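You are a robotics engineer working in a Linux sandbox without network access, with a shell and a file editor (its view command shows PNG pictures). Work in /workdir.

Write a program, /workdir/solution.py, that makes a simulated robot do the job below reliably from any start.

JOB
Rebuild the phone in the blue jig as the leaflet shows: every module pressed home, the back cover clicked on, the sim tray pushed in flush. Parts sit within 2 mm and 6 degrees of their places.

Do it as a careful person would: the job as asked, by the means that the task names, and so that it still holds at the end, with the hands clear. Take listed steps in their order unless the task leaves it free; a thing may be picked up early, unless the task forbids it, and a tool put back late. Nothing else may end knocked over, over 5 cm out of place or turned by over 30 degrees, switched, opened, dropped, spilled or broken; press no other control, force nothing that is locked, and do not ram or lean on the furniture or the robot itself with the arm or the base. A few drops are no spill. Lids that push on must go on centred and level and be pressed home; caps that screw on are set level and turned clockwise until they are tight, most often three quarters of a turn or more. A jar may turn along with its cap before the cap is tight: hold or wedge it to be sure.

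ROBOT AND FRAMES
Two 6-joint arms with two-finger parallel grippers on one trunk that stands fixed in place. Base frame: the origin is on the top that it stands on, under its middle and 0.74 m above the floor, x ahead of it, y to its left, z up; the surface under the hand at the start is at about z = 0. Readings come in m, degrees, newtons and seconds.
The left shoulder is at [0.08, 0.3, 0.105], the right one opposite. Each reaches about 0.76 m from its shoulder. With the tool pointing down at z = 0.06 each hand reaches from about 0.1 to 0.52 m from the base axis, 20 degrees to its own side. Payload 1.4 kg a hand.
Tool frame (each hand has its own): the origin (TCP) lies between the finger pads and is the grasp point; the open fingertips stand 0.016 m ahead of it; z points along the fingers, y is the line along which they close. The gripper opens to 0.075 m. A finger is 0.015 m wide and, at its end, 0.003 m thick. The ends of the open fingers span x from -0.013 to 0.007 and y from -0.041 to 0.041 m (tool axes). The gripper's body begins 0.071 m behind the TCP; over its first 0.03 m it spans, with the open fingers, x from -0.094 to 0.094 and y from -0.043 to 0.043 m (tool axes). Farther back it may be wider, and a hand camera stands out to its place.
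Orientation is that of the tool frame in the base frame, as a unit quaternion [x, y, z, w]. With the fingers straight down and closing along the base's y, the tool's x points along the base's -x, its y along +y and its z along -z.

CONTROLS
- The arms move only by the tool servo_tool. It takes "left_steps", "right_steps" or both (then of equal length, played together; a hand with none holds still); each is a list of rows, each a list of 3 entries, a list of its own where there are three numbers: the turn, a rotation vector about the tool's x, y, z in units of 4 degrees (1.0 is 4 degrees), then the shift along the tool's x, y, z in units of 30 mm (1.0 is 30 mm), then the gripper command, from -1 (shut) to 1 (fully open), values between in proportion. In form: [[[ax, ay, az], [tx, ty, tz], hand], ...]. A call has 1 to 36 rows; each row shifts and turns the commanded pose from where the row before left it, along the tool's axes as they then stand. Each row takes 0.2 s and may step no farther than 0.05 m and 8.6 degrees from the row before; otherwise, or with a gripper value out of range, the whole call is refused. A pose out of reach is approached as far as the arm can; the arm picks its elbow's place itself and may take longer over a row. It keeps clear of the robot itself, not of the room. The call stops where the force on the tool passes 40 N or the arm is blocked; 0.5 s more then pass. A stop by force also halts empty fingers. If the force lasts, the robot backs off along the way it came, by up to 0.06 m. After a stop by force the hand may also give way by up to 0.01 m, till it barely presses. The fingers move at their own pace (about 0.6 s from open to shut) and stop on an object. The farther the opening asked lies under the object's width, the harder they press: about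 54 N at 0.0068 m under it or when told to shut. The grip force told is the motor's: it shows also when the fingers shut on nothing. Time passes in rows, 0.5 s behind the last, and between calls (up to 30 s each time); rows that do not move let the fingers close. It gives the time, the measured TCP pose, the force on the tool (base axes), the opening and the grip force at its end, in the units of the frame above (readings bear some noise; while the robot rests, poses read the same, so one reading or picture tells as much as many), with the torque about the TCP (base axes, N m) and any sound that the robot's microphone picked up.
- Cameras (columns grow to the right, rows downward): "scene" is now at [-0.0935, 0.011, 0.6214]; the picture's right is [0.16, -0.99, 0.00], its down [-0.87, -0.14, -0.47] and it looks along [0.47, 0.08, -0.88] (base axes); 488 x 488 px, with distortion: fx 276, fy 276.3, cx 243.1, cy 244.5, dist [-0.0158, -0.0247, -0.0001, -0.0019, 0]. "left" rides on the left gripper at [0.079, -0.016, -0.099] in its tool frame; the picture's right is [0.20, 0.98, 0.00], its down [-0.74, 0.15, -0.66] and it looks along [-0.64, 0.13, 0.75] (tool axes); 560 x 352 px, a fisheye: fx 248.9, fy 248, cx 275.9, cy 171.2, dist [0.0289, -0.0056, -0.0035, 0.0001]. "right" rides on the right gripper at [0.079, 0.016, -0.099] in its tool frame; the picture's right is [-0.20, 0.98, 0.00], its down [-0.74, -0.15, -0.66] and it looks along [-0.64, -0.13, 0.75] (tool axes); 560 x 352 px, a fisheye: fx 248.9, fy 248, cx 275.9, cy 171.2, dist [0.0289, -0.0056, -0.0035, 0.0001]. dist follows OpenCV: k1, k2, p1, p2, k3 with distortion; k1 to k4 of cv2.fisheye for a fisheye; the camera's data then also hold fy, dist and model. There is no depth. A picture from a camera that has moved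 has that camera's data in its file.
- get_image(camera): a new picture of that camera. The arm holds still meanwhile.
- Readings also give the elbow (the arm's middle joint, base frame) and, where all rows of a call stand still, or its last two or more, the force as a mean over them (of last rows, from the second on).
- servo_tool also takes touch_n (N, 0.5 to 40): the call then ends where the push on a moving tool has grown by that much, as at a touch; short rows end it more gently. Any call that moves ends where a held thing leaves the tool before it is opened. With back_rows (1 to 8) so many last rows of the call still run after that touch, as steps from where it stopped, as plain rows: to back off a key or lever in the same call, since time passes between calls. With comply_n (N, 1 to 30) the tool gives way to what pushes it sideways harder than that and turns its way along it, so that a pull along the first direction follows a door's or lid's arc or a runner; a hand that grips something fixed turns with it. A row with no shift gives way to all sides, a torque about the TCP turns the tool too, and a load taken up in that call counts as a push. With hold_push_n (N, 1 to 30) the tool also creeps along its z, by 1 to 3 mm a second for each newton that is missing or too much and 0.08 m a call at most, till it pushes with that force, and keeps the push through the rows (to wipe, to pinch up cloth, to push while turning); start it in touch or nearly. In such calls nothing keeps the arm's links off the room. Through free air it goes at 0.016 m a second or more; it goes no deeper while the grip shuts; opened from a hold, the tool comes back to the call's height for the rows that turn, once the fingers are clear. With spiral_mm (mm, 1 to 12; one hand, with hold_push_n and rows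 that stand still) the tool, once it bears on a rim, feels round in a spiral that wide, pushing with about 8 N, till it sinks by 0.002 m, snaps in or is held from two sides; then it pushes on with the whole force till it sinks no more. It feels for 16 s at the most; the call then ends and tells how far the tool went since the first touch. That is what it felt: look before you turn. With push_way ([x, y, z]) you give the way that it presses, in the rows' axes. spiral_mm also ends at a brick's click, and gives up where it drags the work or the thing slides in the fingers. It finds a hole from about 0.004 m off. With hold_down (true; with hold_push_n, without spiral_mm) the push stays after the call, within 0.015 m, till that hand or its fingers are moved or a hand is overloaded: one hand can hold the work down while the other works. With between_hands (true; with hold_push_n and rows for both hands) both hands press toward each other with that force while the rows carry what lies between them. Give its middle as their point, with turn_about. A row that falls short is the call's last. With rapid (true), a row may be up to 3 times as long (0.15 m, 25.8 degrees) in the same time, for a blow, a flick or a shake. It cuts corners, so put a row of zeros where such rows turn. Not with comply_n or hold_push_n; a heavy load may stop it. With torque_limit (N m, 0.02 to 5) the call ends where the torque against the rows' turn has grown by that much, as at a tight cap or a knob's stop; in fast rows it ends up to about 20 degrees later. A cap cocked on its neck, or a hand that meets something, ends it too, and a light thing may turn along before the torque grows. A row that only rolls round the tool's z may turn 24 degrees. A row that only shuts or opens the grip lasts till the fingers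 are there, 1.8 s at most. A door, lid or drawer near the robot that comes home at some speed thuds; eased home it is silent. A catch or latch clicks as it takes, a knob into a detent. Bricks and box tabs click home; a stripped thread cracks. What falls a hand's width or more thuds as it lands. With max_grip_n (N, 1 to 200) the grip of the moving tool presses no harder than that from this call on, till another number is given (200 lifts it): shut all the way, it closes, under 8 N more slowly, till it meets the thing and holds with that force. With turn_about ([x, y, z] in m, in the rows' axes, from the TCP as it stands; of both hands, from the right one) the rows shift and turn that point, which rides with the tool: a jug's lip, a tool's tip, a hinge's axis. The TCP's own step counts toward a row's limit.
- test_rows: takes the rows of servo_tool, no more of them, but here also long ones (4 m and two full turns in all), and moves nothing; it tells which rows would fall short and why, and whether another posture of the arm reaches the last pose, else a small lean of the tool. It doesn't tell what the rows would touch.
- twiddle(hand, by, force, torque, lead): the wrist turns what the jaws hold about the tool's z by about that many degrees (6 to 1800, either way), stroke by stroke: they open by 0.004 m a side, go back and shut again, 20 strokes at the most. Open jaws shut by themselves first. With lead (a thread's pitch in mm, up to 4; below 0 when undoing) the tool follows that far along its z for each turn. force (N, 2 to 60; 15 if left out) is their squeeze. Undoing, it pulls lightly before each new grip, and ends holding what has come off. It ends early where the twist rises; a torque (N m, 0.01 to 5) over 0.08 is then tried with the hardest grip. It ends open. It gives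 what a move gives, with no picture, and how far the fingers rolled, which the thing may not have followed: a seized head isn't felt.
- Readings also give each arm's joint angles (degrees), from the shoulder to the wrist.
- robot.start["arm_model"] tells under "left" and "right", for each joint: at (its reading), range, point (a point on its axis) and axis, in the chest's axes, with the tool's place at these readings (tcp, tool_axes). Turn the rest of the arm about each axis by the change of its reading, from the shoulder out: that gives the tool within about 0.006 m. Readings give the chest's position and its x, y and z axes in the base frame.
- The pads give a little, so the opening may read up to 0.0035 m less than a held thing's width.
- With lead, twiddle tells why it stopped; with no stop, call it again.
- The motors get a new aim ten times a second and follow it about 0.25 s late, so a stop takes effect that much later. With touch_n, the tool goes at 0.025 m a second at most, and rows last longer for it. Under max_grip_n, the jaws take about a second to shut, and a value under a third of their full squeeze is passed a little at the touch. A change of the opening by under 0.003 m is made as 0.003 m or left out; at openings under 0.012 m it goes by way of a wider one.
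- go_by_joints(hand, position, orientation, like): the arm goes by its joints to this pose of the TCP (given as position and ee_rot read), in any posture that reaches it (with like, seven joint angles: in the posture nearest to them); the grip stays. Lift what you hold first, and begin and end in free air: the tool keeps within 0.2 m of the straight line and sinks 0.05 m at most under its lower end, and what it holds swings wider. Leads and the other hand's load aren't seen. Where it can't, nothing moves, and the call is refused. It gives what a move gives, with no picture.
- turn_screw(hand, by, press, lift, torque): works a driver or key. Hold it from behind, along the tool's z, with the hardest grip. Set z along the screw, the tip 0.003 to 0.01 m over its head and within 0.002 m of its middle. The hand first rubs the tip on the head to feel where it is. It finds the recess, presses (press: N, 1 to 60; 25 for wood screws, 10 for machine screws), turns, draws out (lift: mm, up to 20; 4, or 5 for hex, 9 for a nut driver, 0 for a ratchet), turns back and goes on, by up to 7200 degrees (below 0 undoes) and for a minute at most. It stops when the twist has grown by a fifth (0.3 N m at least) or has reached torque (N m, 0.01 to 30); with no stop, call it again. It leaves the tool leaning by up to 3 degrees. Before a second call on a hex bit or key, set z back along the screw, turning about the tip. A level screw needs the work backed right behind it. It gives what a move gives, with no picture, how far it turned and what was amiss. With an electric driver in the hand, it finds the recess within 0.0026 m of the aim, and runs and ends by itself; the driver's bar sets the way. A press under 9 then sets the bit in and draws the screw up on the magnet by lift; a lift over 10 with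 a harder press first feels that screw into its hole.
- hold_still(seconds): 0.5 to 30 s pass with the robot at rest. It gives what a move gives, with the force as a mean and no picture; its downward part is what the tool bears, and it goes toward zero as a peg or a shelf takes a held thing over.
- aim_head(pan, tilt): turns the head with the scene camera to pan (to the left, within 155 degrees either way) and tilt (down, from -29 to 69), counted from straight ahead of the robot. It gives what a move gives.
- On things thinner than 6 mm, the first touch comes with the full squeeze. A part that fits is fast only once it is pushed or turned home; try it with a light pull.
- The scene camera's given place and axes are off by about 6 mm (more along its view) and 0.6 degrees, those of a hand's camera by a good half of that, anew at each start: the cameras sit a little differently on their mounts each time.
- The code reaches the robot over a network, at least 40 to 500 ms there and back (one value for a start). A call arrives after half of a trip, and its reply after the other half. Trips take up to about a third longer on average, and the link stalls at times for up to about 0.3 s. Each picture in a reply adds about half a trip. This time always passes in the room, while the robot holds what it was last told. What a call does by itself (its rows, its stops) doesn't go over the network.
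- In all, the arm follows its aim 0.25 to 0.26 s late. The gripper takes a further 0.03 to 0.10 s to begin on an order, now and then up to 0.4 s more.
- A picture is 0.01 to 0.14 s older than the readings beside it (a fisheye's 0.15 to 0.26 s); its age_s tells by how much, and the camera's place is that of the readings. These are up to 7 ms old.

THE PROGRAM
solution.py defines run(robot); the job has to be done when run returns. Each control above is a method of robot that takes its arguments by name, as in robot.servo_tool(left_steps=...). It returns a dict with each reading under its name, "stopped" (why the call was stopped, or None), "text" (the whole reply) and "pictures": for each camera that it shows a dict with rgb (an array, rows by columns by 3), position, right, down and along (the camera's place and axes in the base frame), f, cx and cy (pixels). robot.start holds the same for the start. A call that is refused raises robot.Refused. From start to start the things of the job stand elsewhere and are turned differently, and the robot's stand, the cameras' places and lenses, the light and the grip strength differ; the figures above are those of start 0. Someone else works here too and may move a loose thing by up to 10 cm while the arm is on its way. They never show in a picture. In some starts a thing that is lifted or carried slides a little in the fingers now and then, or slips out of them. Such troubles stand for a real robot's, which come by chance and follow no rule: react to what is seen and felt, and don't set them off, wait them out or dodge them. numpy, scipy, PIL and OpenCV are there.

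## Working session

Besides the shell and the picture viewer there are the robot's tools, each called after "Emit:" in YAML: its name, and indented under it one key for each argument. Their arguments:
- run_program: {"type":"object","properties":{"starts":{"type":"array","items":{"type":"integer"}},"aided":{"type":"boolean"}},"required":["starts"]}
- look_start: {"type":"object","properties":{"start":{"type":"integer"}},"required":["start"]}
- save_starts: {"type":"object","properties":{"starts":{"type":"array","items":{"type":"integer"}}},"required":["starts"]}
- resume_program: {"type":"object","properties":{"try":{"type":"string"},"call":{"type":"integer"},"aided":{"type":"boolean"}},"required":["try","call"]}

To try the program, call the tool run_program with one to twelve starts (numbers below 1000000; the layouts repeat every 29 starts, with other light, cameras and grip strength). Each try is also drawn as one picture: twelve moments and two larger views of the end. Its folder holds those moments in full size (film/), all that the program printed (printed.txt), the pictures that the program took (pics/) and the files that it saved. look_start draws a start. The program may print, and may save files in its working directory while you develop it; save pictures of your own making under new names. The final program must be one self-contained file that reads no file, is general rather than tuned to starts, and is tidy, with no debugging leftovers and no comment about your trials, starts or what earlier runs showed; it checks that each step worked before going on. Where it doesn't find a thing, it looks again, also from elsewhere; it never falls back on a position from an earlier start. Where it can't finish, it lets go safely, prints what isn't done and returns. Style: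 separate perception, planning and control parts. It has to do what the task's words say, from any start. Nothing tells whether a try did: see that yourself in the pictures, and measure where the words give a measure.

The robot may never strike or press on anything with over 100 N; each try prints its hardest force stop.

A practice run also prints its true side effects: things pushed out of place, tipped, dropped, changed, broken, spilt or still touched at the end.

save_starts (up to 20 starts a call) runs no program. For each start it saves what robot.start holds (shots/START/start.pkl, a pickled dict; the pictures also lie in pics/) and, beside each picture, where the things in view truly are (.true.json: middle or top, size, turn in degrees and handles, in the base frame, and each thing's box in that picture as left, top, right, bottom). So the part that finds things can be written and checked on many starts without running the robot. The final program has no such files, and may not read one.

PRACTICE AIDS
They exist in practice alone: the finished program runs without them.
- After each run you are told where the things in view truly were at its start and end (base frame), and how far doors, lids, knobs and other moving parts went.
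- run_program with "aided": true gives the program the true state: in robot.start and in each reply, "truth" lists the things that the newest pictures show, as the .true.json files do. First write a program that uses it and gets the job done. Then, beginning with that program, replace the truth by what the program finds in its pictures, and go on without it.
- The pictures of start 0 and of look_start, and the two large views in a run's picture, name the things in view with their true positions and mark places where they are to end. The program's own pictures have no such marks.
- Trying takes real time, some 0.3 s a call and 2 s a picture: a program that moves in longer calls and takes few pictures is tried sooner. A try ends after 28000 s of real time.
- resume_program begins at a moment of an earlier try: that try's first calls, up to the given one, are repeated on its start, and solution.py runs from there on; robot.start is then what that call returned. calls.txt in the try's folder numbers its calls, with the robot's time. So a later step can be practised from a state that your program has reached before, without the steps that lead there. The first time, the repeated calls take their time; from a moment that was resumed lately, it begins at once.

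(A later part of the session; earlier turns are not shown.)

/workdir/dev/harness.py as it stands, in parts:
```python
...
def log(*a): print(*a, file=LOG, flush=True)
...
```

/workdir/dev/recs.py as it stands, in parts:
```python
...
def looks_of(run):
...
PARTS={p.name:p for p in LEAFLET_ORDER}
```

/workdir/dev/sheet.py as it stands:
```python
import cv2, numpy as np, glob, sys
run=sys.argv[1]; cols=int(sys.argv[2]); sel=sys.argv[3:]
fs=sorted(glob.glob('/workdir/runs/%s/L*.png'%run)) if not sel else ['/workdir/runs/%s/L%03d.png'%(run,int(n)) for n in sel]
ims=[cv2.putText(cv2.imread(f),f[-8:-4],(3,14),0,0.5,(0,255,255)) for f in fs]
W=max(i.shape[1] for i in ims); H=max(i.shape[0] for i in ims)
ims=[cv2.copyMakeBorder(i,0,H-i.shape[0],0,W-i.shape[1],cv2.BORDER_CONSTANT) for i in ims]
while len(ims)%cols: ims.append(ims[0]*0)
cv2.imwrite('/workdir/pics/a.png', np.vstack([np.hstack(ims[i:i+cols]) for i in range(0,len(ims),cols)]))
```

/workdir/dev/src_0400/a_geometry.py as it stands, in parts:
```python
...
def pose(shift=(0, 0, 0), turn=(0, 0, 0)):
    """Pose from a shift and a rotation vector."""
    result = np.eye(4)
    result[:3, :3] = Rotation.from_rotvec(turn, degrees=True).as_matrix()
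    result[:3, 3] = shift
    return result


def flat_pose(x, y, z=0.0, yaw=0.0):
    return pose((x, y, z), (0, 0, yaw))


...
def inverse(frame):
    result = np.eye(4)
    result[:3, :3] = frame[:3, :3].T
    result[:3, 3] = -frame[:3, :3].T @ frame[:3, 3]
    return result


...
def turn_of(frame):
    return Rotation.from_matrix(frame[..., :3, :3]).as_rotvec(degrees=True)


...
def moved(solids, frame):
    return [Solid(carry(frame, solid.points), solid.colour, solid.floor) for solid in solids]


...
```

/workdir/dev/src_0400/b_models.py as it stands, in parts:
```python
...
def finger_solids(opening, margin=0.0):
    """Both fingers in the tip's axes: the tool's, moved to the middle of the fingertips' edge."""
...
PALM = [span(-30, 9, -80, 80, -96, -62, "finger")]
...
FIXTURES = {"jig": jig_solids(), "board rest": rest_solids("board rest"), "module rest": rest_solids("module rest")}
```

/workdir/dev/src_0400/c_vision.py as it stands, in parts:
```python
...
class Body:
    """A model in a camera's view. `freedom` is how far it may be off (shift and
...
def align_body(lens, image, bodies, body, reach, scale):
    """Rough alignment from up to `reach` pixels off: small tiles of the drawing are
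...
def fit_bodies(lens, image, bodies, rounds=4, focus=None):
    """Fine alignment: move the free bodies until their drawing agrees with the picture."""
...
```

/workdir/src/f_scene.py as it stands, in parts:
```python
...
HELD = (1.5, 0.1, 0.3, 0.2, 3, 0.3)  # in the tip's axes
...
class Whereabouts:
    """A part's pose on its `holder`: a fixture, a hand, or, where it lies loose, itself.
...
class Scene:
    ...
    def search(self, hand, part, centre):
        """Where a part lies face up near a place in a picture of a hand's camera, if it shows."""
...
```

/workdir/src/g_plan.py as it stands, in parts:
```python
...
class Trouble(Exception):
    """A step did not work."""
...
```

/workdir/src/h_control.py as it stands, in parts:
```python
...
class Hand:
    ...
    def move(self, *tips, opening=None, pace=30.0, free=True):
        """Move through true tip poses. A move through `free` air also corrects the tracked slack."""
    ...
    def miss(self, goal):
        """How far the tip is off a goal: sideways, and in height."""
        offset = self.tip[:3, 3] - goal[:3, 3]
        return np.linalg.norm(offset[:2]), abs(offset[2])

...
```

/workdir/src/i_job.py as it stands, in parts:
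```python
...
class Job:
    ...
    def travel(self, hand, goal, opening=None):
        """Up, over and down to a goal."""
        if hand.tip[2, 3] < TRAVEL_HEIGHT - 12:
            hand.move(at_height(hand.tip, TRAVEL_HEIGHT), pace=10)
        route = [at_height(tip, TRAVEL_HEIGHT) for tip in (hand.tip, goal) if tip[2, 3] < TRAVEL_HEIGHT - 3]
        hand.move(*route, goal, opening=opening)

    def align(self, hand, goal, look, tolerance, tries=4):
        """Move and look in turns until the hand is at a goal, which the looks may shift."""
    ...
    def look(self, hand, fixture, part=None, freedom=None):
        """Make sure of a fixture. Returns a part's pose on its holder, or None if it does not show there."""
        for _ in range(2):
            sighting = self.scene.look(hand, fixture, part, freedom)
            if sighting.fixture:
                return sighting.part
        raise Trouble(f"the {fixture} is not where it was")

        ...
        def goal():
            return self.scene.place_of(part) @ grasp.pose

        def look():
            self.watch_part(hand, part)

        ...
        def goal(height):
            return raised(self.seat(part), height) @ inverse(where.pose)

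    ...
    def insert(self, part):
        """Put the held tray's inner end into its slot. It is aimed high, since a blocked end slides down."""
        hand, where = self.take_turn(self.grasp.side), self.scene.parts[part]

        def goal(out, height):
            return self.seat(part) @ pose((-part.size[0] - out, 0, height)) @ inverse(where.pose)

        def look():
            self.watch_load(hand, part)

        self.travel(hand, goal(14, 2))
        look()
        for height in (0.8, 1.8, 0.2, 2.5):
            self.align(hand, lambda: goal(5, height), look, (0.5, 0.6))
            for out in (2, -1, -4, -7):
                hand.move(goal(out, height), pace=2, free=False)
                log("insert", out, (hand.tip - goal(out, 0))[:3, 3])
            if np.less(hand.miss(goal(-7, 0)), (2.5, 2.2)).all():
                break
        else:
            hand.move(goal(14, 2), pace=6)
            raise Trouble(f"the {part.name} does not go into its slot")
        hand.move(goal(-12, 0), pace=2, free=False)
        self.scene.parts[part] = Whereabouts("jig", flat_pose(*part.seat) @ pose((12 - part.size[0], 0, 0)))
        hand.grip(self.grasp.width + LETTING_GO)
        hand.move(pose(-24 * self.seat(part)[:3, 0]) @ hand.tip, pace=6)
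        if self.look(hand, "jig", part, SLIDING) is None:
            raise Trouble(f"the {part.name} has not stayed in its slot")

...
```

```bash
cd /workdir && for r in runs/02[24]_start*; do echo $r; awk '/== @[0-9]+ insert/{f=1} /== @[0-9]+ push_flush/{f=0} f' $r/log.txt | grep -E "^insert|^L|ADOPT" | sed -E 's/jump.*tip/tip/; s/px[0-9]+//' | cut -c1-170 | tail -12; done
```

```text
runs/022_start2
runs/022_start5
L143 jig m0.70 s3.3 tip [-68.9  29.2  23.8] | m0.85 e0.83  rel [-43.5   0.2   0.5   0.1   0.3  -0.3] TRUE [261.  99.  26.] -1 tilt 1
L144 jig m0.68 s0.7 tip [-60.1  29.1  24.5] | m0.85 e0.75  rel [-34.3  -0.    0.9   0.1   0.2   0.2] TRUE [270.  99.  26.] 0 tilt 1
insert 2 [-0.15  0.01  1.02]
insert -1 [-0.42  0.39  0.48]
insert -4 [-0.32  0.85  0.38]
insert -7 [-0.37  1.08  0.22]
L145 jig m0.69 s2.2 tip [-66.7  30.2  24.4] | m0.94 e0.63  rel [-18.6   0.2   0.   -0.   -0.6  -0.7] TRUE [286.  99.  25.] 0 tilt 3
runs/022_start8
L146 jig m0.72 s4.1 tip [-69.4  29.5  26.5] | m0.92 e0.84  rel [-45.6   0.3   2.8  -0.3   1.3   0.4] TRUE [259.  49.  27.] 0 tilt 0
L147 jig m0.71 s2.0 tip [-60.2  28.7  25.6] | m0.90 e0.73  rel [-36.1  -0.5   1.7   0.2   0.1   0.3] TRUE [269.  48.  26.] 0 tilt 0
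L148 jig m0.72 s0.9 tip [-60.   28.9  25.7] | m0.90 e0.71  rel [-35.7  -0.2   1.6   0.1   0.4   0.2] TRUE [269.  49.  26.] 0 tilt 0
insert 2 [-0.4   0.3   1.51]
insert -1 [-0.31  0.7   0.32]
insert -4 [-0.18  0.54  0.04]
insert -7 [-0.38 -0.27  0.42]
L149 jig m0.73 s1.6 tip [-67.8  28.6  25.5] | m0.92 e0.68  rel [-17.8  -0.   -0.    0.   -1.5  -0.4] TRUE [286.  49.  25.] 0 tilt 3
runs/022_start9
L140 jig m0.72 s3.0 tip [-71.3  29.5  26.7] | m0.80 e0.81  rel [-45.9   0.4   3.3   0.    0.4   0.1] TRUE [260.  99.  28.] 0 tilt 1
L141 jig m0.72 s0.6 tip [-61.2  29.8  24.5] | m0.74 e0.62  rel [-35.1   0.7   0.8   0.2   1.3   0.1] TRUE [270.  99.  26.] 0 tilt 1
L142 jig m0.72 s0.5 tip [-60.5  28.8  25.6] | m0.66 e0.52  rel [-35.1  -0.3   1.7   0.1   3.1   0.2] TRUE [271.  98.  27.] 0 tilt 1
insert 2 [-0.3   0.65  0.15]
insert -1 [-1.37  1.05 -0.36]
insert -4 [-1.45  0.96 -0.07]
insert -7 [-1.19  0.93 -0.34]
L143 jig m0.71 s2.0 tip [-66.9  29.8  23.8] | m0.95 e0.60  rel [-17.3   0.4   0.   -0.1  -0.7  -0.8] TRUE [287.  99.  25.] 0 tilt 2
runs/024_start30
L136 jig m0.72 s3.4 tip [-71.4  28.2  24.8] | m0.90 e0.83  rel [-45.7  -0.8   2.5   0.    0.7   0. ] TRUE [259.  47.  27.] 0 tilt 1
L137 jig m0.72 s0.9 tip [-60.9  29.3  23.2] | m0.89 e0.76  rel [-34.7   0.    0.9   0.2   0.6  -0.2] TRUE [270.  49.  26.] 0 tilt 1
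L138 jig m0.72 s0.7 tip [-60.5  29.1  23.3] | m0.90 e0.75  rel [-34.4  -0.1   1.1   0.3  -0.1   0.2] TRUE [271.  49.  26.] 0 tilt 1
insert 2 [-0.38  0.91  0.06]
insert -1 [0.61 0.53 0.51]
insert -4 [ 0.36 -0.09  0.31]
insert -7 [0.02 0.07 0.39]
L139 jig m0.72 s1.9 tip [-66.5  26.8  23.5] | m0.94 e0.63  rel [-17.3   0.1   0.    0.1  -0.7  -0.9] TRUE [288.  49.  25.] 0 tilt 2
runs/024_start36
L138 jig m0.65 s0.9 tip [-59.6  29.5  24.5] | m0.84 e0.69  rel [-33.6   0.4   1.4  -0.3   0.4  -0.1] TRUE [271. 149.  26.] 1 tilt 1
L139 jig m0.65 s0.5 tip [-60.1  28.9  24.5] | m0.86 e0.70  rel [-34.2  -0.1   1.5  -0.2  -0.3  -0.3] TRUE [271. 149.  26.] 0 tilt 1
insert 2 [-1.06  0.5  -0.2 ]
insert -1 [-2.46  1.32 -1.64]
insert -4 [-5.65  0.89 -2.4 ]
insert -7 [-5.08  2.25 -2.91]
L140 jig m0.64 s0.9 tip [-60.4  29.4  25.1] | m0.80 e0.75  rel [-34.7   0.4   1.9  -0.3   1.2   0. ] TRUE [270. 149.  27.] 1 tilt 1
insert 2 [-0.83  0.5   0.6 ]
insert -1 [-1.49  0.94  0.6 ]
insert -4 [-1.56  1.05  0.6 ]
insert -7 [-1.    0.44  0.81]
L141 jig m0.65 s1.5 tip [-67.7  28.8  22.9] | m0.94 e0.58  rel [-17.9   0.1   0.   -0.2  -0.4   0.1] TRUE [287. 149.  25.] 1 tilt 2
runs/024_start39
insert -4 [-3.37  1.23 -0.76]
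insert -7 [-3.71  1.46 -1.07]
L154 jig m0.66 s0.3 tip [-59.7  29.8  26.1] | m0.78 e0.85  rel [-33.9   0.6   2.1   0.5  -0.3   0.1] TRUE [270.  49.  28.] 0 tilt 2
L155 jig m0.65 s0.4 tip [-59.4  29.   27.7] | m0.90 e0.83  rel [-33.   -0.1   3.8  -0.1  -2.5  -0. ] TRUE [271.  48.  29.] 0 tilt 2
L156 jig m0.65 s0.2 tip [-59.4  29.   27.7] | m0.90 e0.84  rel [-33.1  -0.1   3.8  -0.1  -2.4  -0. ] TRUE [271.  48.  29.] 0 tilt 2
ADOPT
L157 jig m0.68 s1.2 tip [-61.4  29.4  27.3] | m0.85 e0.77  rel [-34.7   0.3   2.9   0.1   0.2   0.1] TRUE [269.  49.  28.] 0 tilt 1
insert 2 [-0.18 -0.22  1.88]
insert -1 [-1.08  0.89  1.55]
insert -4 [-1.87  0.76  0.71]
insert -7 [-1.77  0.85  0.93]
L158 jig m0.68 s1.3 tip [-68.5  27.1  24.2] | m0.86 e0.66  rel [-19.1  -0.4  -0.   -0.   -0.3   0. ] TRUE [285.  48.  25.] 0 tilt 3
runs/024_start43
L130 jig m0.80 s3.8 tip [-70.9  30.4  24.7] | m0.89 e0.81  rel [-44.6   1.2   0.3  -0.1  -0.4  -0.1] TRUE [259. -50.  25.] -2 tilt 1
L131 jig m0.79 s4.7 tip [-71.4  30.4  24.8] | m0.90 e0.83  rel [-45.3   1.2   0.2  -0.2  -0.1  -0.2] TRUE [259. -50.  25.] -2 tilt 1
ADOPT
L132 jig m0.80 s0.5 tip [-62.3  28.4  26.4] | m0.91 e0.70  rel [-34.9  -0.9   1.4   0.1  -0.4  -0.1] TRUE [268. -52.  27.] -2 tilt 1
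L133 jig m0.80 s0.6 tip [-61.9  29.1  25.8] | m0.92 e0.71  rel [-34.5  -0.2   0.7   0.4  -0.1  -0.2] TRUE [268. -52.  26.] -2 tilt 1
insert 2 [ 0.29 -0.6   0.81]
insert -1 [1.04 0.95 0.36]
insert -4 [0.15 1.8  0.24]
insert -7 [0.39 1.8  0.15]
L134 jig m0.79 s1.5 tip [-68.6  28.8  25.2] | m0.93 e0.62  rel [-17.8   0.8   0.   -0.1  -0.3  -2.2] TRUE [286. -51.  25.] -2 tilt 2
```

```bash
cd /workdir && python - <<'EOF'
s = open('src/i_job.py').read()
a, b = s.index('        self.travel(hand, goal(14, 2))'), s.index('        self.scene.parts[part] = Whereabouts("jig", flat_pose(*part.seat) @ pose((12 - part')
s = s[:a] + '''        def enters(height):
            self.align(hand, lambda: goal(5, height), look, (0.5, 0.6))
            for out in (2, -1, -4, -7, -10, -12):
                hand.move(goal(out, height if out > -5 else 0.4), pace=2, free=False)
                log("insert", out, (hand.tip - goal(out, 0))[:3, 3])
                if hand.miss(goal(out, 0))[0] > 3:
                    return False
            return hand.miss(goal(-12, 0))[1] < 2.2

        self.travel(hand, goal(14, 2))
        look()
        if not any(enters(height) for height in (1, 1.8, 1.4, 2.5, 0.3, 1.8)):
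            hand.move(goal(14, 2), pace=6)
            raise Trouble(f"the {part.name} does not go into its slot")
''' + s[b:]
open('src/i_job.py', 'w').write(s)
EOF
grep -n -B8 -A6 "left the tool" runs/022_start5/log.txt | cut -c1-230; echo; grep -n -B8 -A22 "left the tool" runs/024_start30/log.txt | cut -c1-230
```

```text
688-   #414 picture 108 right
689-L108 mod m0.80 s1.1 jump [ 0.4 -0.2 -0.2] tip [-46.2  24.6  17.2] | m0.87 e0.60 px2786 rel [-0.2  0.4  0.  -0.  -0.  -0. ] TRUE [ 183. -124.   17.] 20 tilt 0
690-   #415 servo right rows 4 {'max_grip_n': 15} t=450.9 F=[-0.1, -0.1, 0.6] op=42.0 gf=9.3 
691-   #416 picture 109 right
692-L109 mod m0.80 s0.6 jump [ 0.1 -0.  -0.1] tip [-46.4  24.6  16.9] | m0.84 e0.56 px2164 rel [-0.5  0.4  0.  -0.  -0.  -0.2] TRUE [ 183. -124.   17.] 20 tilt 0
693-held off [ 0.01  0.    0.09  0.   -0.21  0.  ]
694-   #417 servo right rows 3  t=452.7 F=[-0.1, -0.8, -2.1] op=42.0 gf=9.6 
695-== @417 place  battery right yaw 90 pitch 0 cost 6.8 wall 694
696:   #418 servo right rows 11  t=454.6 F=[0.6, 1.7, -0.4] op=28.2 gf=0.1 NOTE ['stopped in row 6 (right hand): the held thing left the tool; the commanded pose is now the measured one']
697-TROUBLE battery the right hand was stopped on its way
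698-   #419 servo right rows 1  t=455.7 F=[0.4, -0.1, 0.4] op=32.3 gf=0.0 
699-   #420 servo right rows 2  t=456.7 F=[0.0, 1.0, -0.8] op=32.3 gf=0.1 
700-RESULT battery (array([234., -54.,   7.]), 14.0, 10, array([ 0., 15.])) (array([318.,  70.,  26.]), 0.0, 0, array([22., 30.]))
701-== @420 fit_in link strip wall 699
702-== @420 fetch link strip wall 699

86-   #46 servo left rows 3  t=67.1 F=[-0.6, -0.7, -0.4] op=43.0 gf=0.0 
87-   #47 picture 13 left
88-L13 boa m0.89 s0.9 jump [ 0.6  0.  -0.2] tip [-44.9  30.1  13. ] | m0.81 e0.79 px3833 rel [ 0.1 -0.  -0.  -0.   0.  -0.2] TRUE [299. 282.  16.] 2 tilt 0
89-   #48 servo left rows 4 {'max_grip_n': 15.0} t=70.1 F=[-0.3, 0.1, -0.4] op=31.4 gf=10.9 
90-held off [0.75 0.   1.14 0.   0.36 0.  ]
91-   #49 servo left rows 4  t=71.6 F=[-0.2, -0.1, -1.5] op=31.4 gf=10.2 
92-== @49 lay_in main board wall 119
93-   #50 servo left rows 4  t=73.1 F=[1.4, 0.3, -0.3] op=31.4 gf=10.3 
94:   #51 servo left rows 11  t=77.4 F=[0.6, -0.7, 0.3] op=0.0 gf=1.9 NOTE ['stopped in row 11 (left hand): the held thing left the tool; the commanded pose is now the measured one']
95:TROUBLE main board the left hand did not get through: stopped in row 11 (left hand): the held thing left the tool; the commanded pose is now the measured one
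96-== @51 recover main board wall 127
97-   #52 servo left rows 4 {'max_grip_n': 15.0} t=78.9 F=[1.0, 0.0, 0.2] op=0.0 gf=2.3 
98-   #53 servo left rows 1  t=80.0 F=[-0.1, -0.7, -0.8] op=36.0 gf=0.2 
99-== @53 survey wall 131
100-   #54 servo left rows 16  t=83.9 F=[0.5, -0.4, 1.2] op=36.0 gf=0.0 
101-   #55 picture 14 scene
102-afar 0.57 0.88 [313.  12.]
103-afar 0.56 0.76 [313.  12.]
104-afar 0.33 0.41 [356.  54.]
105-afar 0.59 0.91 [338. 244.]
106-afar 0.44 0.66 [338. 244.]
107-afar 0.52 0.86 [ 332. -202.]
108-afar 0.74 0.9 [409.  28.]
109-afar 0.64 0.86 [409.  29.]
110-afar 0.49 0.76 [409.   7.]
111-== @55 find main board  wall 140
112-   #56 test every row is in reach
113-   #57 servo left rows 15  t=90.5 F=[2.3, -2.5, 1.5] op=75.0 gf=0.1 
114-   #58 picture 15 left
115-search [(0.8, 0.45, array([340.,  56.,  31.]), 4, 3)]
116-== @58 fetch main board wall 157
117-== @58 choose main board  wall 157
```

```bash
cd /workdir && cat > dev/t47.py <<'EOF'
import sys, re, numpy as np
from collections import defaultdict
np.set_printoptions(suppress=True, precision=1, linewidth=200)
D = defaultdict(list)
for run in sys.argv[1:]:
    part = None; last = None
    for l in open(run + '/log.txt'):
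        m = re.match(r'== @\d+ (lay_in|insert) (.*) wall', l)
        if m: part = m.group(2)
        elif l.startswith('== @'): part = None
        if part and l.startswith('L'):
            m = re.search(r'\| m([\d.-]+) e([\d.-]+)', l); last = m and (float(m.group(1)), float(m.group(2)), l.split()[0])
        if part and l.startswith('drift'):
            v = [float(x) for x in re.findall(r'-?\d+\.\d*', l)]
            D[part].append((*last[:2], *v, run[-7:] + last[2]))
for p, rows in D.items():
    a = np.array([r[:8] for r in rows])
    print('%-16s n%3d match %.2f..%.2f med %.2f | x mean %.1f sd %.1f range %.1f..%.1f | pitch mean %.1f sd %.1f range %.1f..%.1f' % (p, len(a), a[:, 0].min(), a[:, 0].max(), np.median(a[:, 0]), a[:, 2].mean(), a[:, 2].std(), a[:, 2].min(), a[:, 2].max(), a[:, 6].mean(), a[:, 6].std(), a[:, 6].min(), a[:, 6].max()))
EOF
python dev/t47.py runs/024_start*; grep -n -B4 -A3 ADOPT runs/024_start*/log.txt | grep -v "picture\|servo" | cut -c1-210
```

```text
port board       n 20 match 0.70..0.87 med 0.79 | x mean -0.5 sd 0.3 range -1.2..0.2 | pitch mean 1.1 sd 0.6 range 0.2..2.9
main board       n 12 match 0.55..0.81 med 0.69 | x mean -0.2 sd 0.2 range -0.5..0.3 | pitch mean 0.4 sd 0.6 range -0.9..1.5
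radio shield     n 13 match 0.63..0.81 med 0.78 | x mean -0.2 sd 0.3 range -0.6..0.4 | pitch mean 1.8 sd 2.3 range -2.2..4.8
shield plate     n 14 match 0.62..0.87 med 0.78 | x mean -0.4 sd 0.3 range -1.2..-0.1 | pitch mean -1.1 sd 1.4 range -2.7..1.2
earpiece         n 21 match 0.88..0.94 med 0.91 | x mean -0.5 sd 0.5 range -1.7..0.2 | pitch mean -0.7 sd 0.7 range -2.0..0.5
small camera     n 14 match 0.77..0.89 med 0.83 | x mean -0.2 sd 0.5 range -1.0..0.4 | pitch mean -0.1 sd 2.7 range -3.5..5.7
large camera     n 15 match 0.76..0.91 med 0.81 | x mean -0.4 sd 0.5 range -1.0..0.4 | pitch mean 0.0 sd 1.8 range -2.3..4.5
vibration motor  n 11 match 0.60..0.81 med 0.72 | x mean -0.4 sd 0.6 range -1.2..0.9 | pitch mean -0.5 sd 1.7 range -2.7..2.8
loudspeaker      n 16 match 0.75..0.92 med 0.84 | x mean -0.0 sd 0.2 range -0.5..0.4 | pitch mean 0.5 sd 0.8 range -1.2..2.1
battery          n 17 match 0.82..0.89 med 0.87 | x mean -0.1 sd 0.3 range -0.5..0.4 | pitch mean -0.3 sd 0.5 range -0.9..1.1
link strip       n 18 match 0.66..0.93 med 0.92 | x mean 0.3 sd 0.6 range -0.5..1.6 | pitch mean 0.8 sd 1.5 range -1.1..3.0
back cover       n 16 match 0.76..0.89 med 0.83 | x mean 0.0 sd 0.4 range -0.4..0.7 | pitch mean 0.4 sd 0.6 range -0.4..1.5
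sim tray         n 21 match 0.72..0.92 med 0.86 | x mean -1.2 sd 0.5 range -2.2..-0.2 | pitch mean -0.2 sd 1.0 range -2.4..1.2
runs/024_start36/log.txt-770-drift [ 1.56  0.11 -1.42] [0.01 2.32 0.05]
runs/024_start36/log.txt-772-L115 jig m0.88 s0.5 jump [ 0.  0. -0.] tip [ 22.9 -17.5  45.3] | m0.66 e0.34 px965 rel [ 0.7  2.5 17.   2.2  0.3  0.1] TRUE [341. 103.  48.] 0 tilt 1
runs/024_start36/log.txt-773-drift [ 1.44  0.11 -1.41] [0.01 2.07 0.05]
runs/024_start36/log.txt:774:ADOPT
--
runs/024_start39/log.txt-445-drift [-1.68  0.03 -0.12] [ 0.   -1.39 -0.  ]
runs/024_start39/log.txt-447-L65 jig m0.91 s0.5 jump [ 0.  0. -0.] tip [-16.2  55.8  36.5] | m0.91 e0.72 px345 rel [ 1.3  0.9  7.9  0.3 -1.3  0.2] TRUE [303.  76.  35.] 0 tilt 2
runs/024_start39/log.txt-448-drift [-1.67  0.03 -0.13] [ 0.   -1.33 -0.  ]
runs/024_start39/log.txt:449:ADOPT
runs/024_start39/log.txt-452-L66 jig m0.92 s1.6 jump [ 0.4 -0.2 -0.1] tip [-16.7  54.8  36.5] | m0.90 e0.67 px345 rel [ 0.7 -0.1  7.9  0.3  0.6  0.1] TRUE [302.  75.  35.] 0 tilt 2
--
runs/024_start39/log.txt-512-drift [ 0.39 -0.01 -0.06] [-0.01  5.69  0.04]
runs/024_start39/log.txt-514-L76 jig m0.90 s0.6 jump [-0.  0. -0.] tip [ 3.2 52.9 48.5] | m0.83 e0.49 px382 rel [-0.2 -2.2 21.9 -0.4  5.2 -0.4] TRUE [320.  72.  51.] 0 tilt 0
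runs/024_start39/log.txt-515-drift [ 0.27 -0.02 -0.03] [-0.01  5.43  0.01]
runs/024_start39/log.txt:516:ADOPT
--
runs/024_start39/log.txt-1084-drift [-2.17 -0.04  0.4 ] [-0.05 -2.4   0.04]
runs/024_start39/log.txt-1086-L156 jig m0.65 s0.2 jump [-0.  0. -0.] tip [-59.4  29.   27.7] | m0.90 e0.84 px477 rel [-33.1  -0.1   3.8  -0.1  -2.4  -0. ] TRUE [271.  48.  29.] 0 tilt 2
runs/024_start39/log.txt-1087-drift [-2.1  -0.04  0.33] [-0.06 -2.34  0.02]
runs/024_start39/log.txt:1088:ADOPT
--
runs/024_start43/log.txt-849-drift [-1.86 -0.12  1.62] [-0.15 -1.33  0.21]
runs/024_start43/log.txt-851-L131 jig m0.79 s4.7 jump [-0.3 -0.1  0.1] tip [-71.4  30.4  24.8] | m0.90 e0.83 px447 rel [-45.3   1.2   0.2  -0.2  -0.1  -0.2] TRUE [259. -50.  25.] -2 tilt 1
runs/024_start43/log.txt-852-drift [-1.87 -0.13  1.7 ] [-0.12 -1.09  0.15]
runs/024_start43/log.txt:853:ADOPT
```

```bash
cd /workdir && cat dev/recs.py dev/core.py dev/t30.py; cat dev/mock.py | head -60
```

```text
from core import *
import pickle
def looks_of(run):
    d=pickle.load(open('/workdir/runs/%s/rec.pkl'%run,'rb')); lenses={s:Lens(d['start']['pictures'][s]) for s in ('left','right')}
    pics=[(k['camera'],r) for n,k,r in d['rec'] if n=='get_image']
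    first=min(d['looks']) if d['looks'] else 0
    if 'first_pic' in d: first=d['first_pic']+1
    out={}
    for n,l in d['looks'].items():
        cam,r=pics[n-first]; assert cam==l['side']
        out[n]=dict(l,lens=lenses[cam],img=r['pictures'][cam]['rgb'].astype(np.float32),reply=r,run=run,n=n)
    return out
PARTS={p.name:p for p in LEAFLET_ORDER}
import sys,os,glob,time
sys.path.insert(0,'/workdir/dev')
from view import *
import numpy as np
np.set_printoptions(suppress=True,linewidth=200,precision=2)
for f in sorted(glob.glob('/workdir/src/*.py')): exec(compile(open(f).read(),f,'exec'))
def campose(pic):
    T=np.eye(4); R=np.c_[pic['right'],pic['down'],pic['along']]
    T[:3,:3]=Rotation.from_matrix(R).as_matrix(); T[:3,3]=np.array(pic['position'])*1000
    return T
def ortho(lens,img,T,xr,yr,z,k=8):
    # T: cam<-body ; picture with +X up and +Y left
    X,Y=np.meshgrid(np.arange(xr[1],xr[0],-1/k),np.arange(yr[1],yr[0],-1/k),indexing='ij')
    uv=lens.project(carry(T,np.stack([X,Y,np.full_like(X,z)],-1))).astype(np.float32)
    return cv2.remap(img,uv[...,0],uv[...,1],cv2.INTER_CUBIC)
def grid(im,xr,yr,k,step=10,alpha=0.35):
    im=np.ascontiguousarray(np.clip(im,0,255).astype(np.uint8)); o=im.copy()
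    for x in range(int(np.ceil(xr[0]/step))*step,int(xr[1])+1,step):
        r=int(round((xr[1]-x)*k)); cv2.line(o,(0,r),(im.shape[1],r),(255,255,0),1); cv2.putText(im,str(x),(2,r-2),0,0.45,(255,0,0),1)
    for y in range(int(np.ceil(yr[0]/step))*step,int(yr[1])+1,step):
        c=int(round((yr[1]-y)*k)); cv2.line(o,(c,0),(c,im.shape[0]),(255,255,0),1); cv2.putText(im,str(y),(c+2,im.shape[0]-4),0,0.45,(255,0,0),1)
    return cv2.addWeighted(im,1-alpha,o,alpha,0)
LOGS=[]
def log(*a): LOGS.append(a)
import sys; sys.path.insert(0,'/workdir/dev')
from recs import *
out=[]
for a in sys.argv[1:]:
    run,n=a.split(':'); l=looks_of(run)[int(n)]
    S=FIXTURES.get(l['fixture'],[])+[s for k,w in l['parts'].items() if w['holder']==l['fixture'] for s in moved(PARTS[k].solids,w['pose'])]
    B=[Body(S,l['anchor'],(3,3,3,2,2,2)),Body(finger_solids(l['opening'],0.3)+PALM,l['mount'],mask=True)]
    fit_bodies(l['lens'],l['img'],B,4)
    w=window_of(l['lens'],B[:1],8); s=Comparison(l['lens'],l['img'],B,w); print(B[0].match)
    out+=[((x.clip(0,255)/255)**0.8*255).astype(np.uint8)[::-1,::-1] for x in (s.seen,s.model)]
mont(out,2,'/workdir/pics/a.png',2.2)
"""Crude offline stand-in for the robot: perfect arms, my own renderer, no contact. usage: mock.py START [fast]"""
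import sys, os, pickle, runpy, copy
import numpy as np
os.makedirs('/tmp/mock', exist_ok=True); os.chdir('/tmp/mock')
G = runpy.run_path('/workdir/solution.py'); G = G['run'].__globals__; globals().update({k: v for k, v in G.items() if not k.startswith('__')})
class Mock:
    class Refused(Exception): pass
    def __init__(s, n):
        s.start = st = pickle.load(open(f'/workdir/shots/{n}/start.pkl', 'rb')); lay = pickle.load(open('/workdir/dev/layouts.pkl', 'rb'))
        s.fix = {f: flat_pose(*lay[n, f][:2], 0, lay[n, f][2]) for f in FIXTURES}
        s.parts = {p: s.fix[p.rest] @ flat_pose(*p.post[:2], POST_TOP) for p in LEAFLET_ORDER if p.rest}
        c = [v for k, v in lay.items() if k[0] == n and 'cover' in k[1]][0]; s.parts[BACK_COVER] = flat_pose(c[0], c[1], 0, c[2])
        s.ch = {h: Chain(st['arm_model'][h], st['chest position']) for h in ('left', 'right')}; s.T = {}; s.C = {}; s.link = {}; s.q = {}; s.op = {}; s.held = {}; s.lens = {}; s.mount = {}; s.clock = 0
        for h in s.ch:
            T = np.eye(4); T[:3, :3] = Rotation.from_quat(st[h + '_ee_rot']).as_matrix(); T[:3, 3] = np.array(st[h + '_position']) * 1000
            s.T[h] = T; s.C[h] = T; s.q[h] = s.ch[h].solve(T); s.link[h] = s.q[h].copy(); s.op[h] = 75; s.held[h] = None; s.lens[h] = Lens(st['pictures'][h])
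            s.mount[h] = inverse(camera_pose(st['pictures'][h])) @ T @ TIP_IN_TOOL
            st['pictures'][h] = s.get_image(h)['pictures'][h]
    def reply(s, stopped=None, text=''):
        r = dict(stopped=stopped, text=text, clock=s.clock, heard='snap')
        for h in s.ch:
            q = np.zeros(7); q[s.ch[h].used] = s.q[h]
            r.update({h + '_position': s.T[h][:3, 3] / 1000, h + '_ee_rot': Rotation.from_matrix(s.T[h][:3, :3]).as_quat(), h + '_opening': s.op[h] / 1000, h + '_force': [0, 0, 0], h + '_grip_force': 0, h + '_joint angles': q})
        return r
    def servo_tool(s, **k):
        h = 'left' if 'left_steps' in k else 'right'; rows = k[h + '_steps']; assert 1 <= len(rows) <= 36; s.clock += 0.8
        for turn, shift, g in rows:
            assert np.linalg.norm(turn) * 4 <= 8.6 and np.linalg.norm(shift) * 30 <= 50, (turn, shift)
            T = s.C[h] @ pose(np.array(shift) * 30, np.array(turn) * 4); q = s.ch[h].solve(T, s.q[h]); s.clock += 0.2
            if s.ch[h].room(q) < 0: print('OUT OF REACH', h, q); s.C[h] = s.T[h]; return s.reply(text='out of reach')
            tip = T @ TIP_IN_TOOL
            if 'touch_n' in k and tip[2, 3] < 31: s.C[h] = s.T[h]; return s.reply('touch', 'heard a click')
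            s.C[h], want = T, (g + 1) * 37.5; b = np.array([.11, .3, .15, .1, .07, .08])
            s.q[h] = s.q[h].clip(q - b, q + b); s.link[h] = np.r_[np.clip(s.link[h][0], s.q[h][0] - .13, s.q[h][0] + .13), s.q[h][1:]]
            s.T[h] = s.ch[h].forward(s.q[h]); tip = s.ch[h].forward(s.link[h]) @ TIP_IN_TOOL
            if s.held[h] is None and want < s.op[h] - 1:
                for p, P in s.parts.items():
                    for axis, point, w in p.grips:
                        if np.linalg.norm(carry(inverse(P), tip[:3, 3]) - point) < 3 and want < w <= s.op[h] and abs(tip[:3, 1] @ P[:3, 'xy'.index(axis)]) > 0.9: s.held[h] = p, inverse(tip) @ P, w
            if s.held[h] and want > s.held[h][2]:
                p = s.held[h][0]; s.held[h] = None; rel = inverse(s.fix['jig']) @ s.parts[p]
                if np.linalg.norm(rel[:2, 3] - p.seat[:2]) < 3: s.parts[p] = s.fix['jig'] @ flat_pose(*p.seat)
            s.op[h] = s.held[h][2] if s.held[h] else want
            if s.held[h]: s.parts[s.held[h][0]] = tip @ s.held[h][1]
        return s.reply()
    def test_rows(s, **k): return dict(text='every row is in reach', stopped=None)
    def get_image(s, camera):
        if camera == 'scene': return dict(pictures=dict(scene=s.start['pictures']['scene']), text='')
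        V = s.mount[camera] @ inverse(s.ch[camera].forward(s.link[camera]) @ TIP_IN_TOOL); L = s.lens[camera]
        B = [Body(FIXTURES[f], V @ P) for f, P in s.fix.items()] + [Body(p.solids, V @ P) for p, P in s.parts.items()]
        B = [b for b in B if b.pose[2, 3] > 40] + [Body(finger_solids(s.op[camera]), s.mount[camera])]
        im = soften(Drawing(L, B, (slice(0, L.height), slice(0, L.width))).paint(), 0.7) + np.random.normal(0, 2, (L.height, L.width, 3))
        return dict(pictures={camera: dict(s.start['pictures'][camera], rgb=im.clip(0, 255).astype(np.uint8))}, text='')
G['run'](Mock(int(sys.argv[1])))
```

```bash
cd /workdir && cat > dev/t48.py <<'EOF'
# in-hand fit: capture of slides
import sys; sys.path.insert(0,'/workdir/dev')
from recs import *
from collections import defaultdict
R=defaultdict(list)
for run in sys.argv[1:]:
    seenp=set()
    for n,l in looks_of(run).items():
        if not l['part'] or l['parts'][l['part']]['holder']!=l['side']: continue
        k=(l['part'],sum(1 for q in seenp if q[0]==l['part']))
        if k[1]>=2: continue
        seenp.add(k)
        part=PARTS[l['part']]; held=l['parts'][l['part']]['pose']
        S=FIXTURES['jig']+[s for k,w in l['parts'].items() if w['holder']=='jig' for s in moved(PARTS[k].solids,w['pose'])]
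        for name,pert in (('none',pose()),('x+2',pose((2,0,0))),('x-2',pose((-2,0,0))),('x+4',pose((4,0,0))),('x-4',pose((-4,0,0))),('z-1.5',pose((0,0,-1.5))),('r15',pose(turn=(0,15,0)))):
            w=pert@held
            sub=Body(part.solids,l['mount']@w,abs(np.kron(np.eye(2),w[:3,:3].T))@HELD)
            B=[Body(S,l['anchor']),Body(finger_solids(l['opening'],0.3)+PALM,l['mount'],mask=True),sub]
            fit_bodies(l['lens'],l['img'],B,1); m0=sub.match; sub.pose=l['mount']@w
            align_body(l['lens'],l['img'],B,sub,9,1)
            fit_bodies(l['lens'],l['img'],B,6)
            seen=inverse(l['mount'])@sub.pose
            R[name].append((m0,sub.match,*(seen-held)[[0,2],3],turn_of(seen@inverse(held))[1]))
            if name=='none': print(run,n,l['part'],np.array(R[name][-1]))
for k,v in R.items():
    v=np.array(v); g=v[:,1]-v[:,0]
    print(k,'gain pct',np.percentile(g,[0,10,50,90,100]),'x err',np.percentile(v[:,2],[0,10,50,90,100]),'z',np.percentile(v[:,3],[10,50,90]),'rot',np.percentile(v[:,4],[0,10,50,90,100]))
EOF
cd dev && OMP_NUM_THREADS=1 timeout 570 python t48.py 024_start36 024_start39
```

```text
024_start36 6 port board [ 0.71  0.81 -1.24 -0.33  0.53]
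024_start36 7 port board [ 0.61  0.7  -0.69 -1.    1.53]
024_start36 19 main board [ 0.73  0.78 -0.58  0.07  0.69]
024_start36 20 main board [ 0.62  0.66 -0.63  0.14  0.33]
024_start36 29 radio shield [ 0.77  0.78 -0.2   0.01  3.04]
024_start36 30 radio shield [ 0.72  0.75 -0.32  0.04  2.37]
024_start36 39 shield plate [ 0.74  0.78 -0.62  0.02  1.04]
024_start36 40 shield plate [ 0.79  0.68 -0.64  0.09  0.55]
024_start36 48 earpiece [ 0.91  0.92  0.2  -0.23  0.2 ]
024_start36 49 earpiece [ 0.91  0.91 -0.01 -0.2  -1.02]
024_start36 60 small camera [ 0.68  0.77 -0.87 -0.02 -0.54]
024_start36 61 small camera [ 0.73  0.83 -0.63 -0.13  0.13]
024_start36 69 large camera [ 0.68  0.76 -0.65  0.    2.  ]
024_start36 70 large camera [ 0.72  0.76 -0.64 -0.06  0.87]
024_start36 79 vibration motor [ 0.64  0.66 -3.53 -0.6  -0.65]
024_start36 80 vibration motor [ 0.44  0.7  -3.58 -0.51  0.35]
024_start36 92 loudspeaker [ 0.86  0.9   0.13 -0.52  1.08]
024_start36 93 loudspeaker [ 0.81  0.84  0.24 -0.47  1.31]
024_start36 104 battery [ 0.72  0.87 -0.27 -0.11  0.98]
024_start36 105 battery [ 0.69  0.86 -0.19 -0.16  1.09]
024_start36 114 link strip [ 0.52  0.81 -1.21  0.29  3.47]
024_start36 115 link strip [ 0.54  0.8  -0.99  0.11  3.3 ]
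024_start36 126 back cover [ 0.74  0.85 -0.26 -0.    0.  ]
024_start36 127 back cover [ 0.74  0.84 -0.33 -0.39 -0.36]
024_start36 137 sim tray [ 0.74  0.87 -0.74  0.08  0.48]
024_start36 138 sim tray [ 0.65  0.86 -1.08  0.19 -0.16]
024_start39 5 port board [ 0.72  0.76 -0.89  0.08  0.75]
024_start39 6 port board [ 0.69  0.7  -0.8  -0.07  1.13]
024_start39 16 main board [ 0.67  0.74 -0.52  0.02 -0.03]
024_start39 17 main board [ 0.71  0.77 -0.21 -0.33  0.36]
024_start39 25 radio shield [ 0.72  0.79 -0.35  0.06  3.16]
024_start39 26 radio shield [ 0.74  0.74 -0.15 -0.01 -0.05]
024_start39 34 shield plate [ 0.71  0.74 -0.95  0.01 -2.11]
024_start39 35 shield plate [ 0.68  0.65 -0.25  0.03  0.11]
024_start39 44 earpiece [ 0.76  0.92 -0.55 -0.2  -0.31]
024_start39 45 earpiece [ 0.73  0.91 -0.65 -0.14 -0.55]
024_start39 75 small camera [ 0.77  0.82  0.25 -0.08  6.19]
024_start39 76 small camera [ 0.79  0.84  0.22 -0.08  6.02]
024_start39 85 large camera [0.87 0.9  0.31 0.22 4.24]
024_start39 86 large camera [0.83 0.85 0.26 0.16 2.57]
024_start39 94 vibration motor [0.77 0.8  0.12 0.01 3.41]
024_start39 95 vibration motor [ 0.69  0.73 -0.44  0.02  0.69]
024_start39 105 loudspeaker [ 0.81  0.84 -0.15 -0.05  1.04]
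024_start39 106 loudspeaker [ 0.73  0.76 -0.1  -0.03  0.43]
024_start39 114 battery [ 0.72  0.82 -0.53 -0.05 -0.12]
024_start39 115 battery [ 0.75  0.84 -0.45 -0.1  -0.32]
024_start39 126 link strip [ 0.87  0.92 -0.58 -0.36 -0.62]
024_start39 127 link strip [ 0.89  0.93 -0.45 -0.36 -0.66]
024_start39 136 back cover [ 0.65  0.81  0.01 -0.69  0.24]
024_start39 137 back cover [ 0.63  0.81 -0.09 -0.33  0.58]
024_start39 148 sim tray [ 0.53  0.88 -1.98  0.84 -0.05]
024_start39 149 sim tray [ 0.52  0.87 -2.11  0.81 -0.22]
none gain pct [-0.1   0.01  0.06  0.21  0.35] x err [-3.58 -1.19 -0.49  0.19  0.31] z [-0.46 -0.04  0.16] rot [-2.11 -0.55  0.5   3.29  6.19]
x+2 gain pct [-0.01  0.15  0.33  0.5   0.66] x err [-3.59 -0.85 -0.42  0.22  0.37] z [-0.44 -0.1   0.07] rot [-1.52 -0.86  0.52  4.23  5.82]
x-2 gain pct [0.02 0.06 0.29 0.46 0.67] x err [-3.56 -1.28 -0.58  0.    0.28] z [-0.49 -0.01  0.2 ] rot [-4.52 -1.02  0.33  2.31  4.08]
x+4 gain pct [-0.02  0.07  0.26  0.49  0.57] x err [-1.67 -0.71 -0.24  0.47  4.01] z [-0.42 -0.15  0.01] rot [-9.31 -0.79  0.6   3.52  6.96]
x-4 gain pct [0.02 0.18 0.38 0.57 0.66] x err [-3.59 -1.46 -0.63 -0.    0.22] z [-0.51  0.03  0.28] rot [-4.58 -1.5  -0.06  1.51  3.74]
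z-1.5 gain pct [-0.05  0.02  0.08  0.27  0.39] x err [-2.62 -0.87  0.21  1.    1.22] z [-1.48 -1.3  -0.66] rot [-2.21 -0.44  0.59  2.37  4.35]
r15 gain pct [-0.06  0.01  0.19  0.44  0.53] x err [-3.57 -1.55  0.18  1.09  1.88] z [-1.52 -0.13  1.22] rot [ 0.06  0.87  7.37 12.9  16.12]
```

```bash
cd /workdir/dev && python sheet.py 024_start36 2 79 80 114 115 && grep -n "L79 \|L80 \|L114 \|L115 \|L116 \|L117 \|L118 " ../runs/024_start36/log.txt | cut -c1-200
```

```text
542:L79 jig m0.88 s1.8 jump [-0.2 -0.1 -0.1] tip [  8.  -44.2  47.7] | m0.63 e-0.47 px240 rel [ 0.9 -0.5 18.2 -0.2  0.3 -0.3] TRUE [327.  76.  49.] 0 tilt 0
547:L80 jig m0.87 s0.9 jump [-0.3 -0.2  0.1] tip [  6.8 -44.1  37.4] | m0.42 e-0.38 px269 rel [-1.6 -0.4  7.6  0.  -0.2 -0. ] TRUE [326.  76.  39.] 0 tilt 1
769:L114 jig m0.88 s1.6 jump [-0.2 -0.2 -0. ] tip [ 22.9 -17.5  45.3] | m0.66 e0.34 px966 rel [ 0.7  2.7 17.   2.4  0.3  0.1] TRUE [341. 103.  48.] 0 tilt 1
772:L115 jig m0.88 s0.5 jump [ 0.  0. -0.] tip [ 22.9 -17.5  45.3] | m0.66 e0.34 px965 rel [ 0.7  2.5 17.   2.2  0.3  0.1] TRUE [341. 103.  48.] 0 tilt 1
781:L116 jig m0.87 s0.8 jump [-0.4 -0.1  0.1] tip [ 22.2 -20.4  37.5] | m0.79 e0.25 px948 rel [-0.1  0.3  9.4  2.9 -0.4  0. ] TRUE [340. 100.  41.] -1 tilt 1
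787:L117 jig m0.87 s1.4 jump [ 0.5 -0.2 -0.2] tip [ 22.9 -20.2  34.9] | m0.81 e0.27 px939 rel [ 0.7  0.3  7.   2.8 -0.   0.3] TRUE [341. 100.  38.] 0 tilt 1
796:L118 jig m0.86 s1.1 jump [-0.7 -0.3  0.3] tip [ 21.8 -20.4  35.3] | m0.80 e0.29 px971 rel [-0.5  0.4  7.1  3.  -0.1  0. ] TRUE [340. 100.  38.] 0 tilt 1
```

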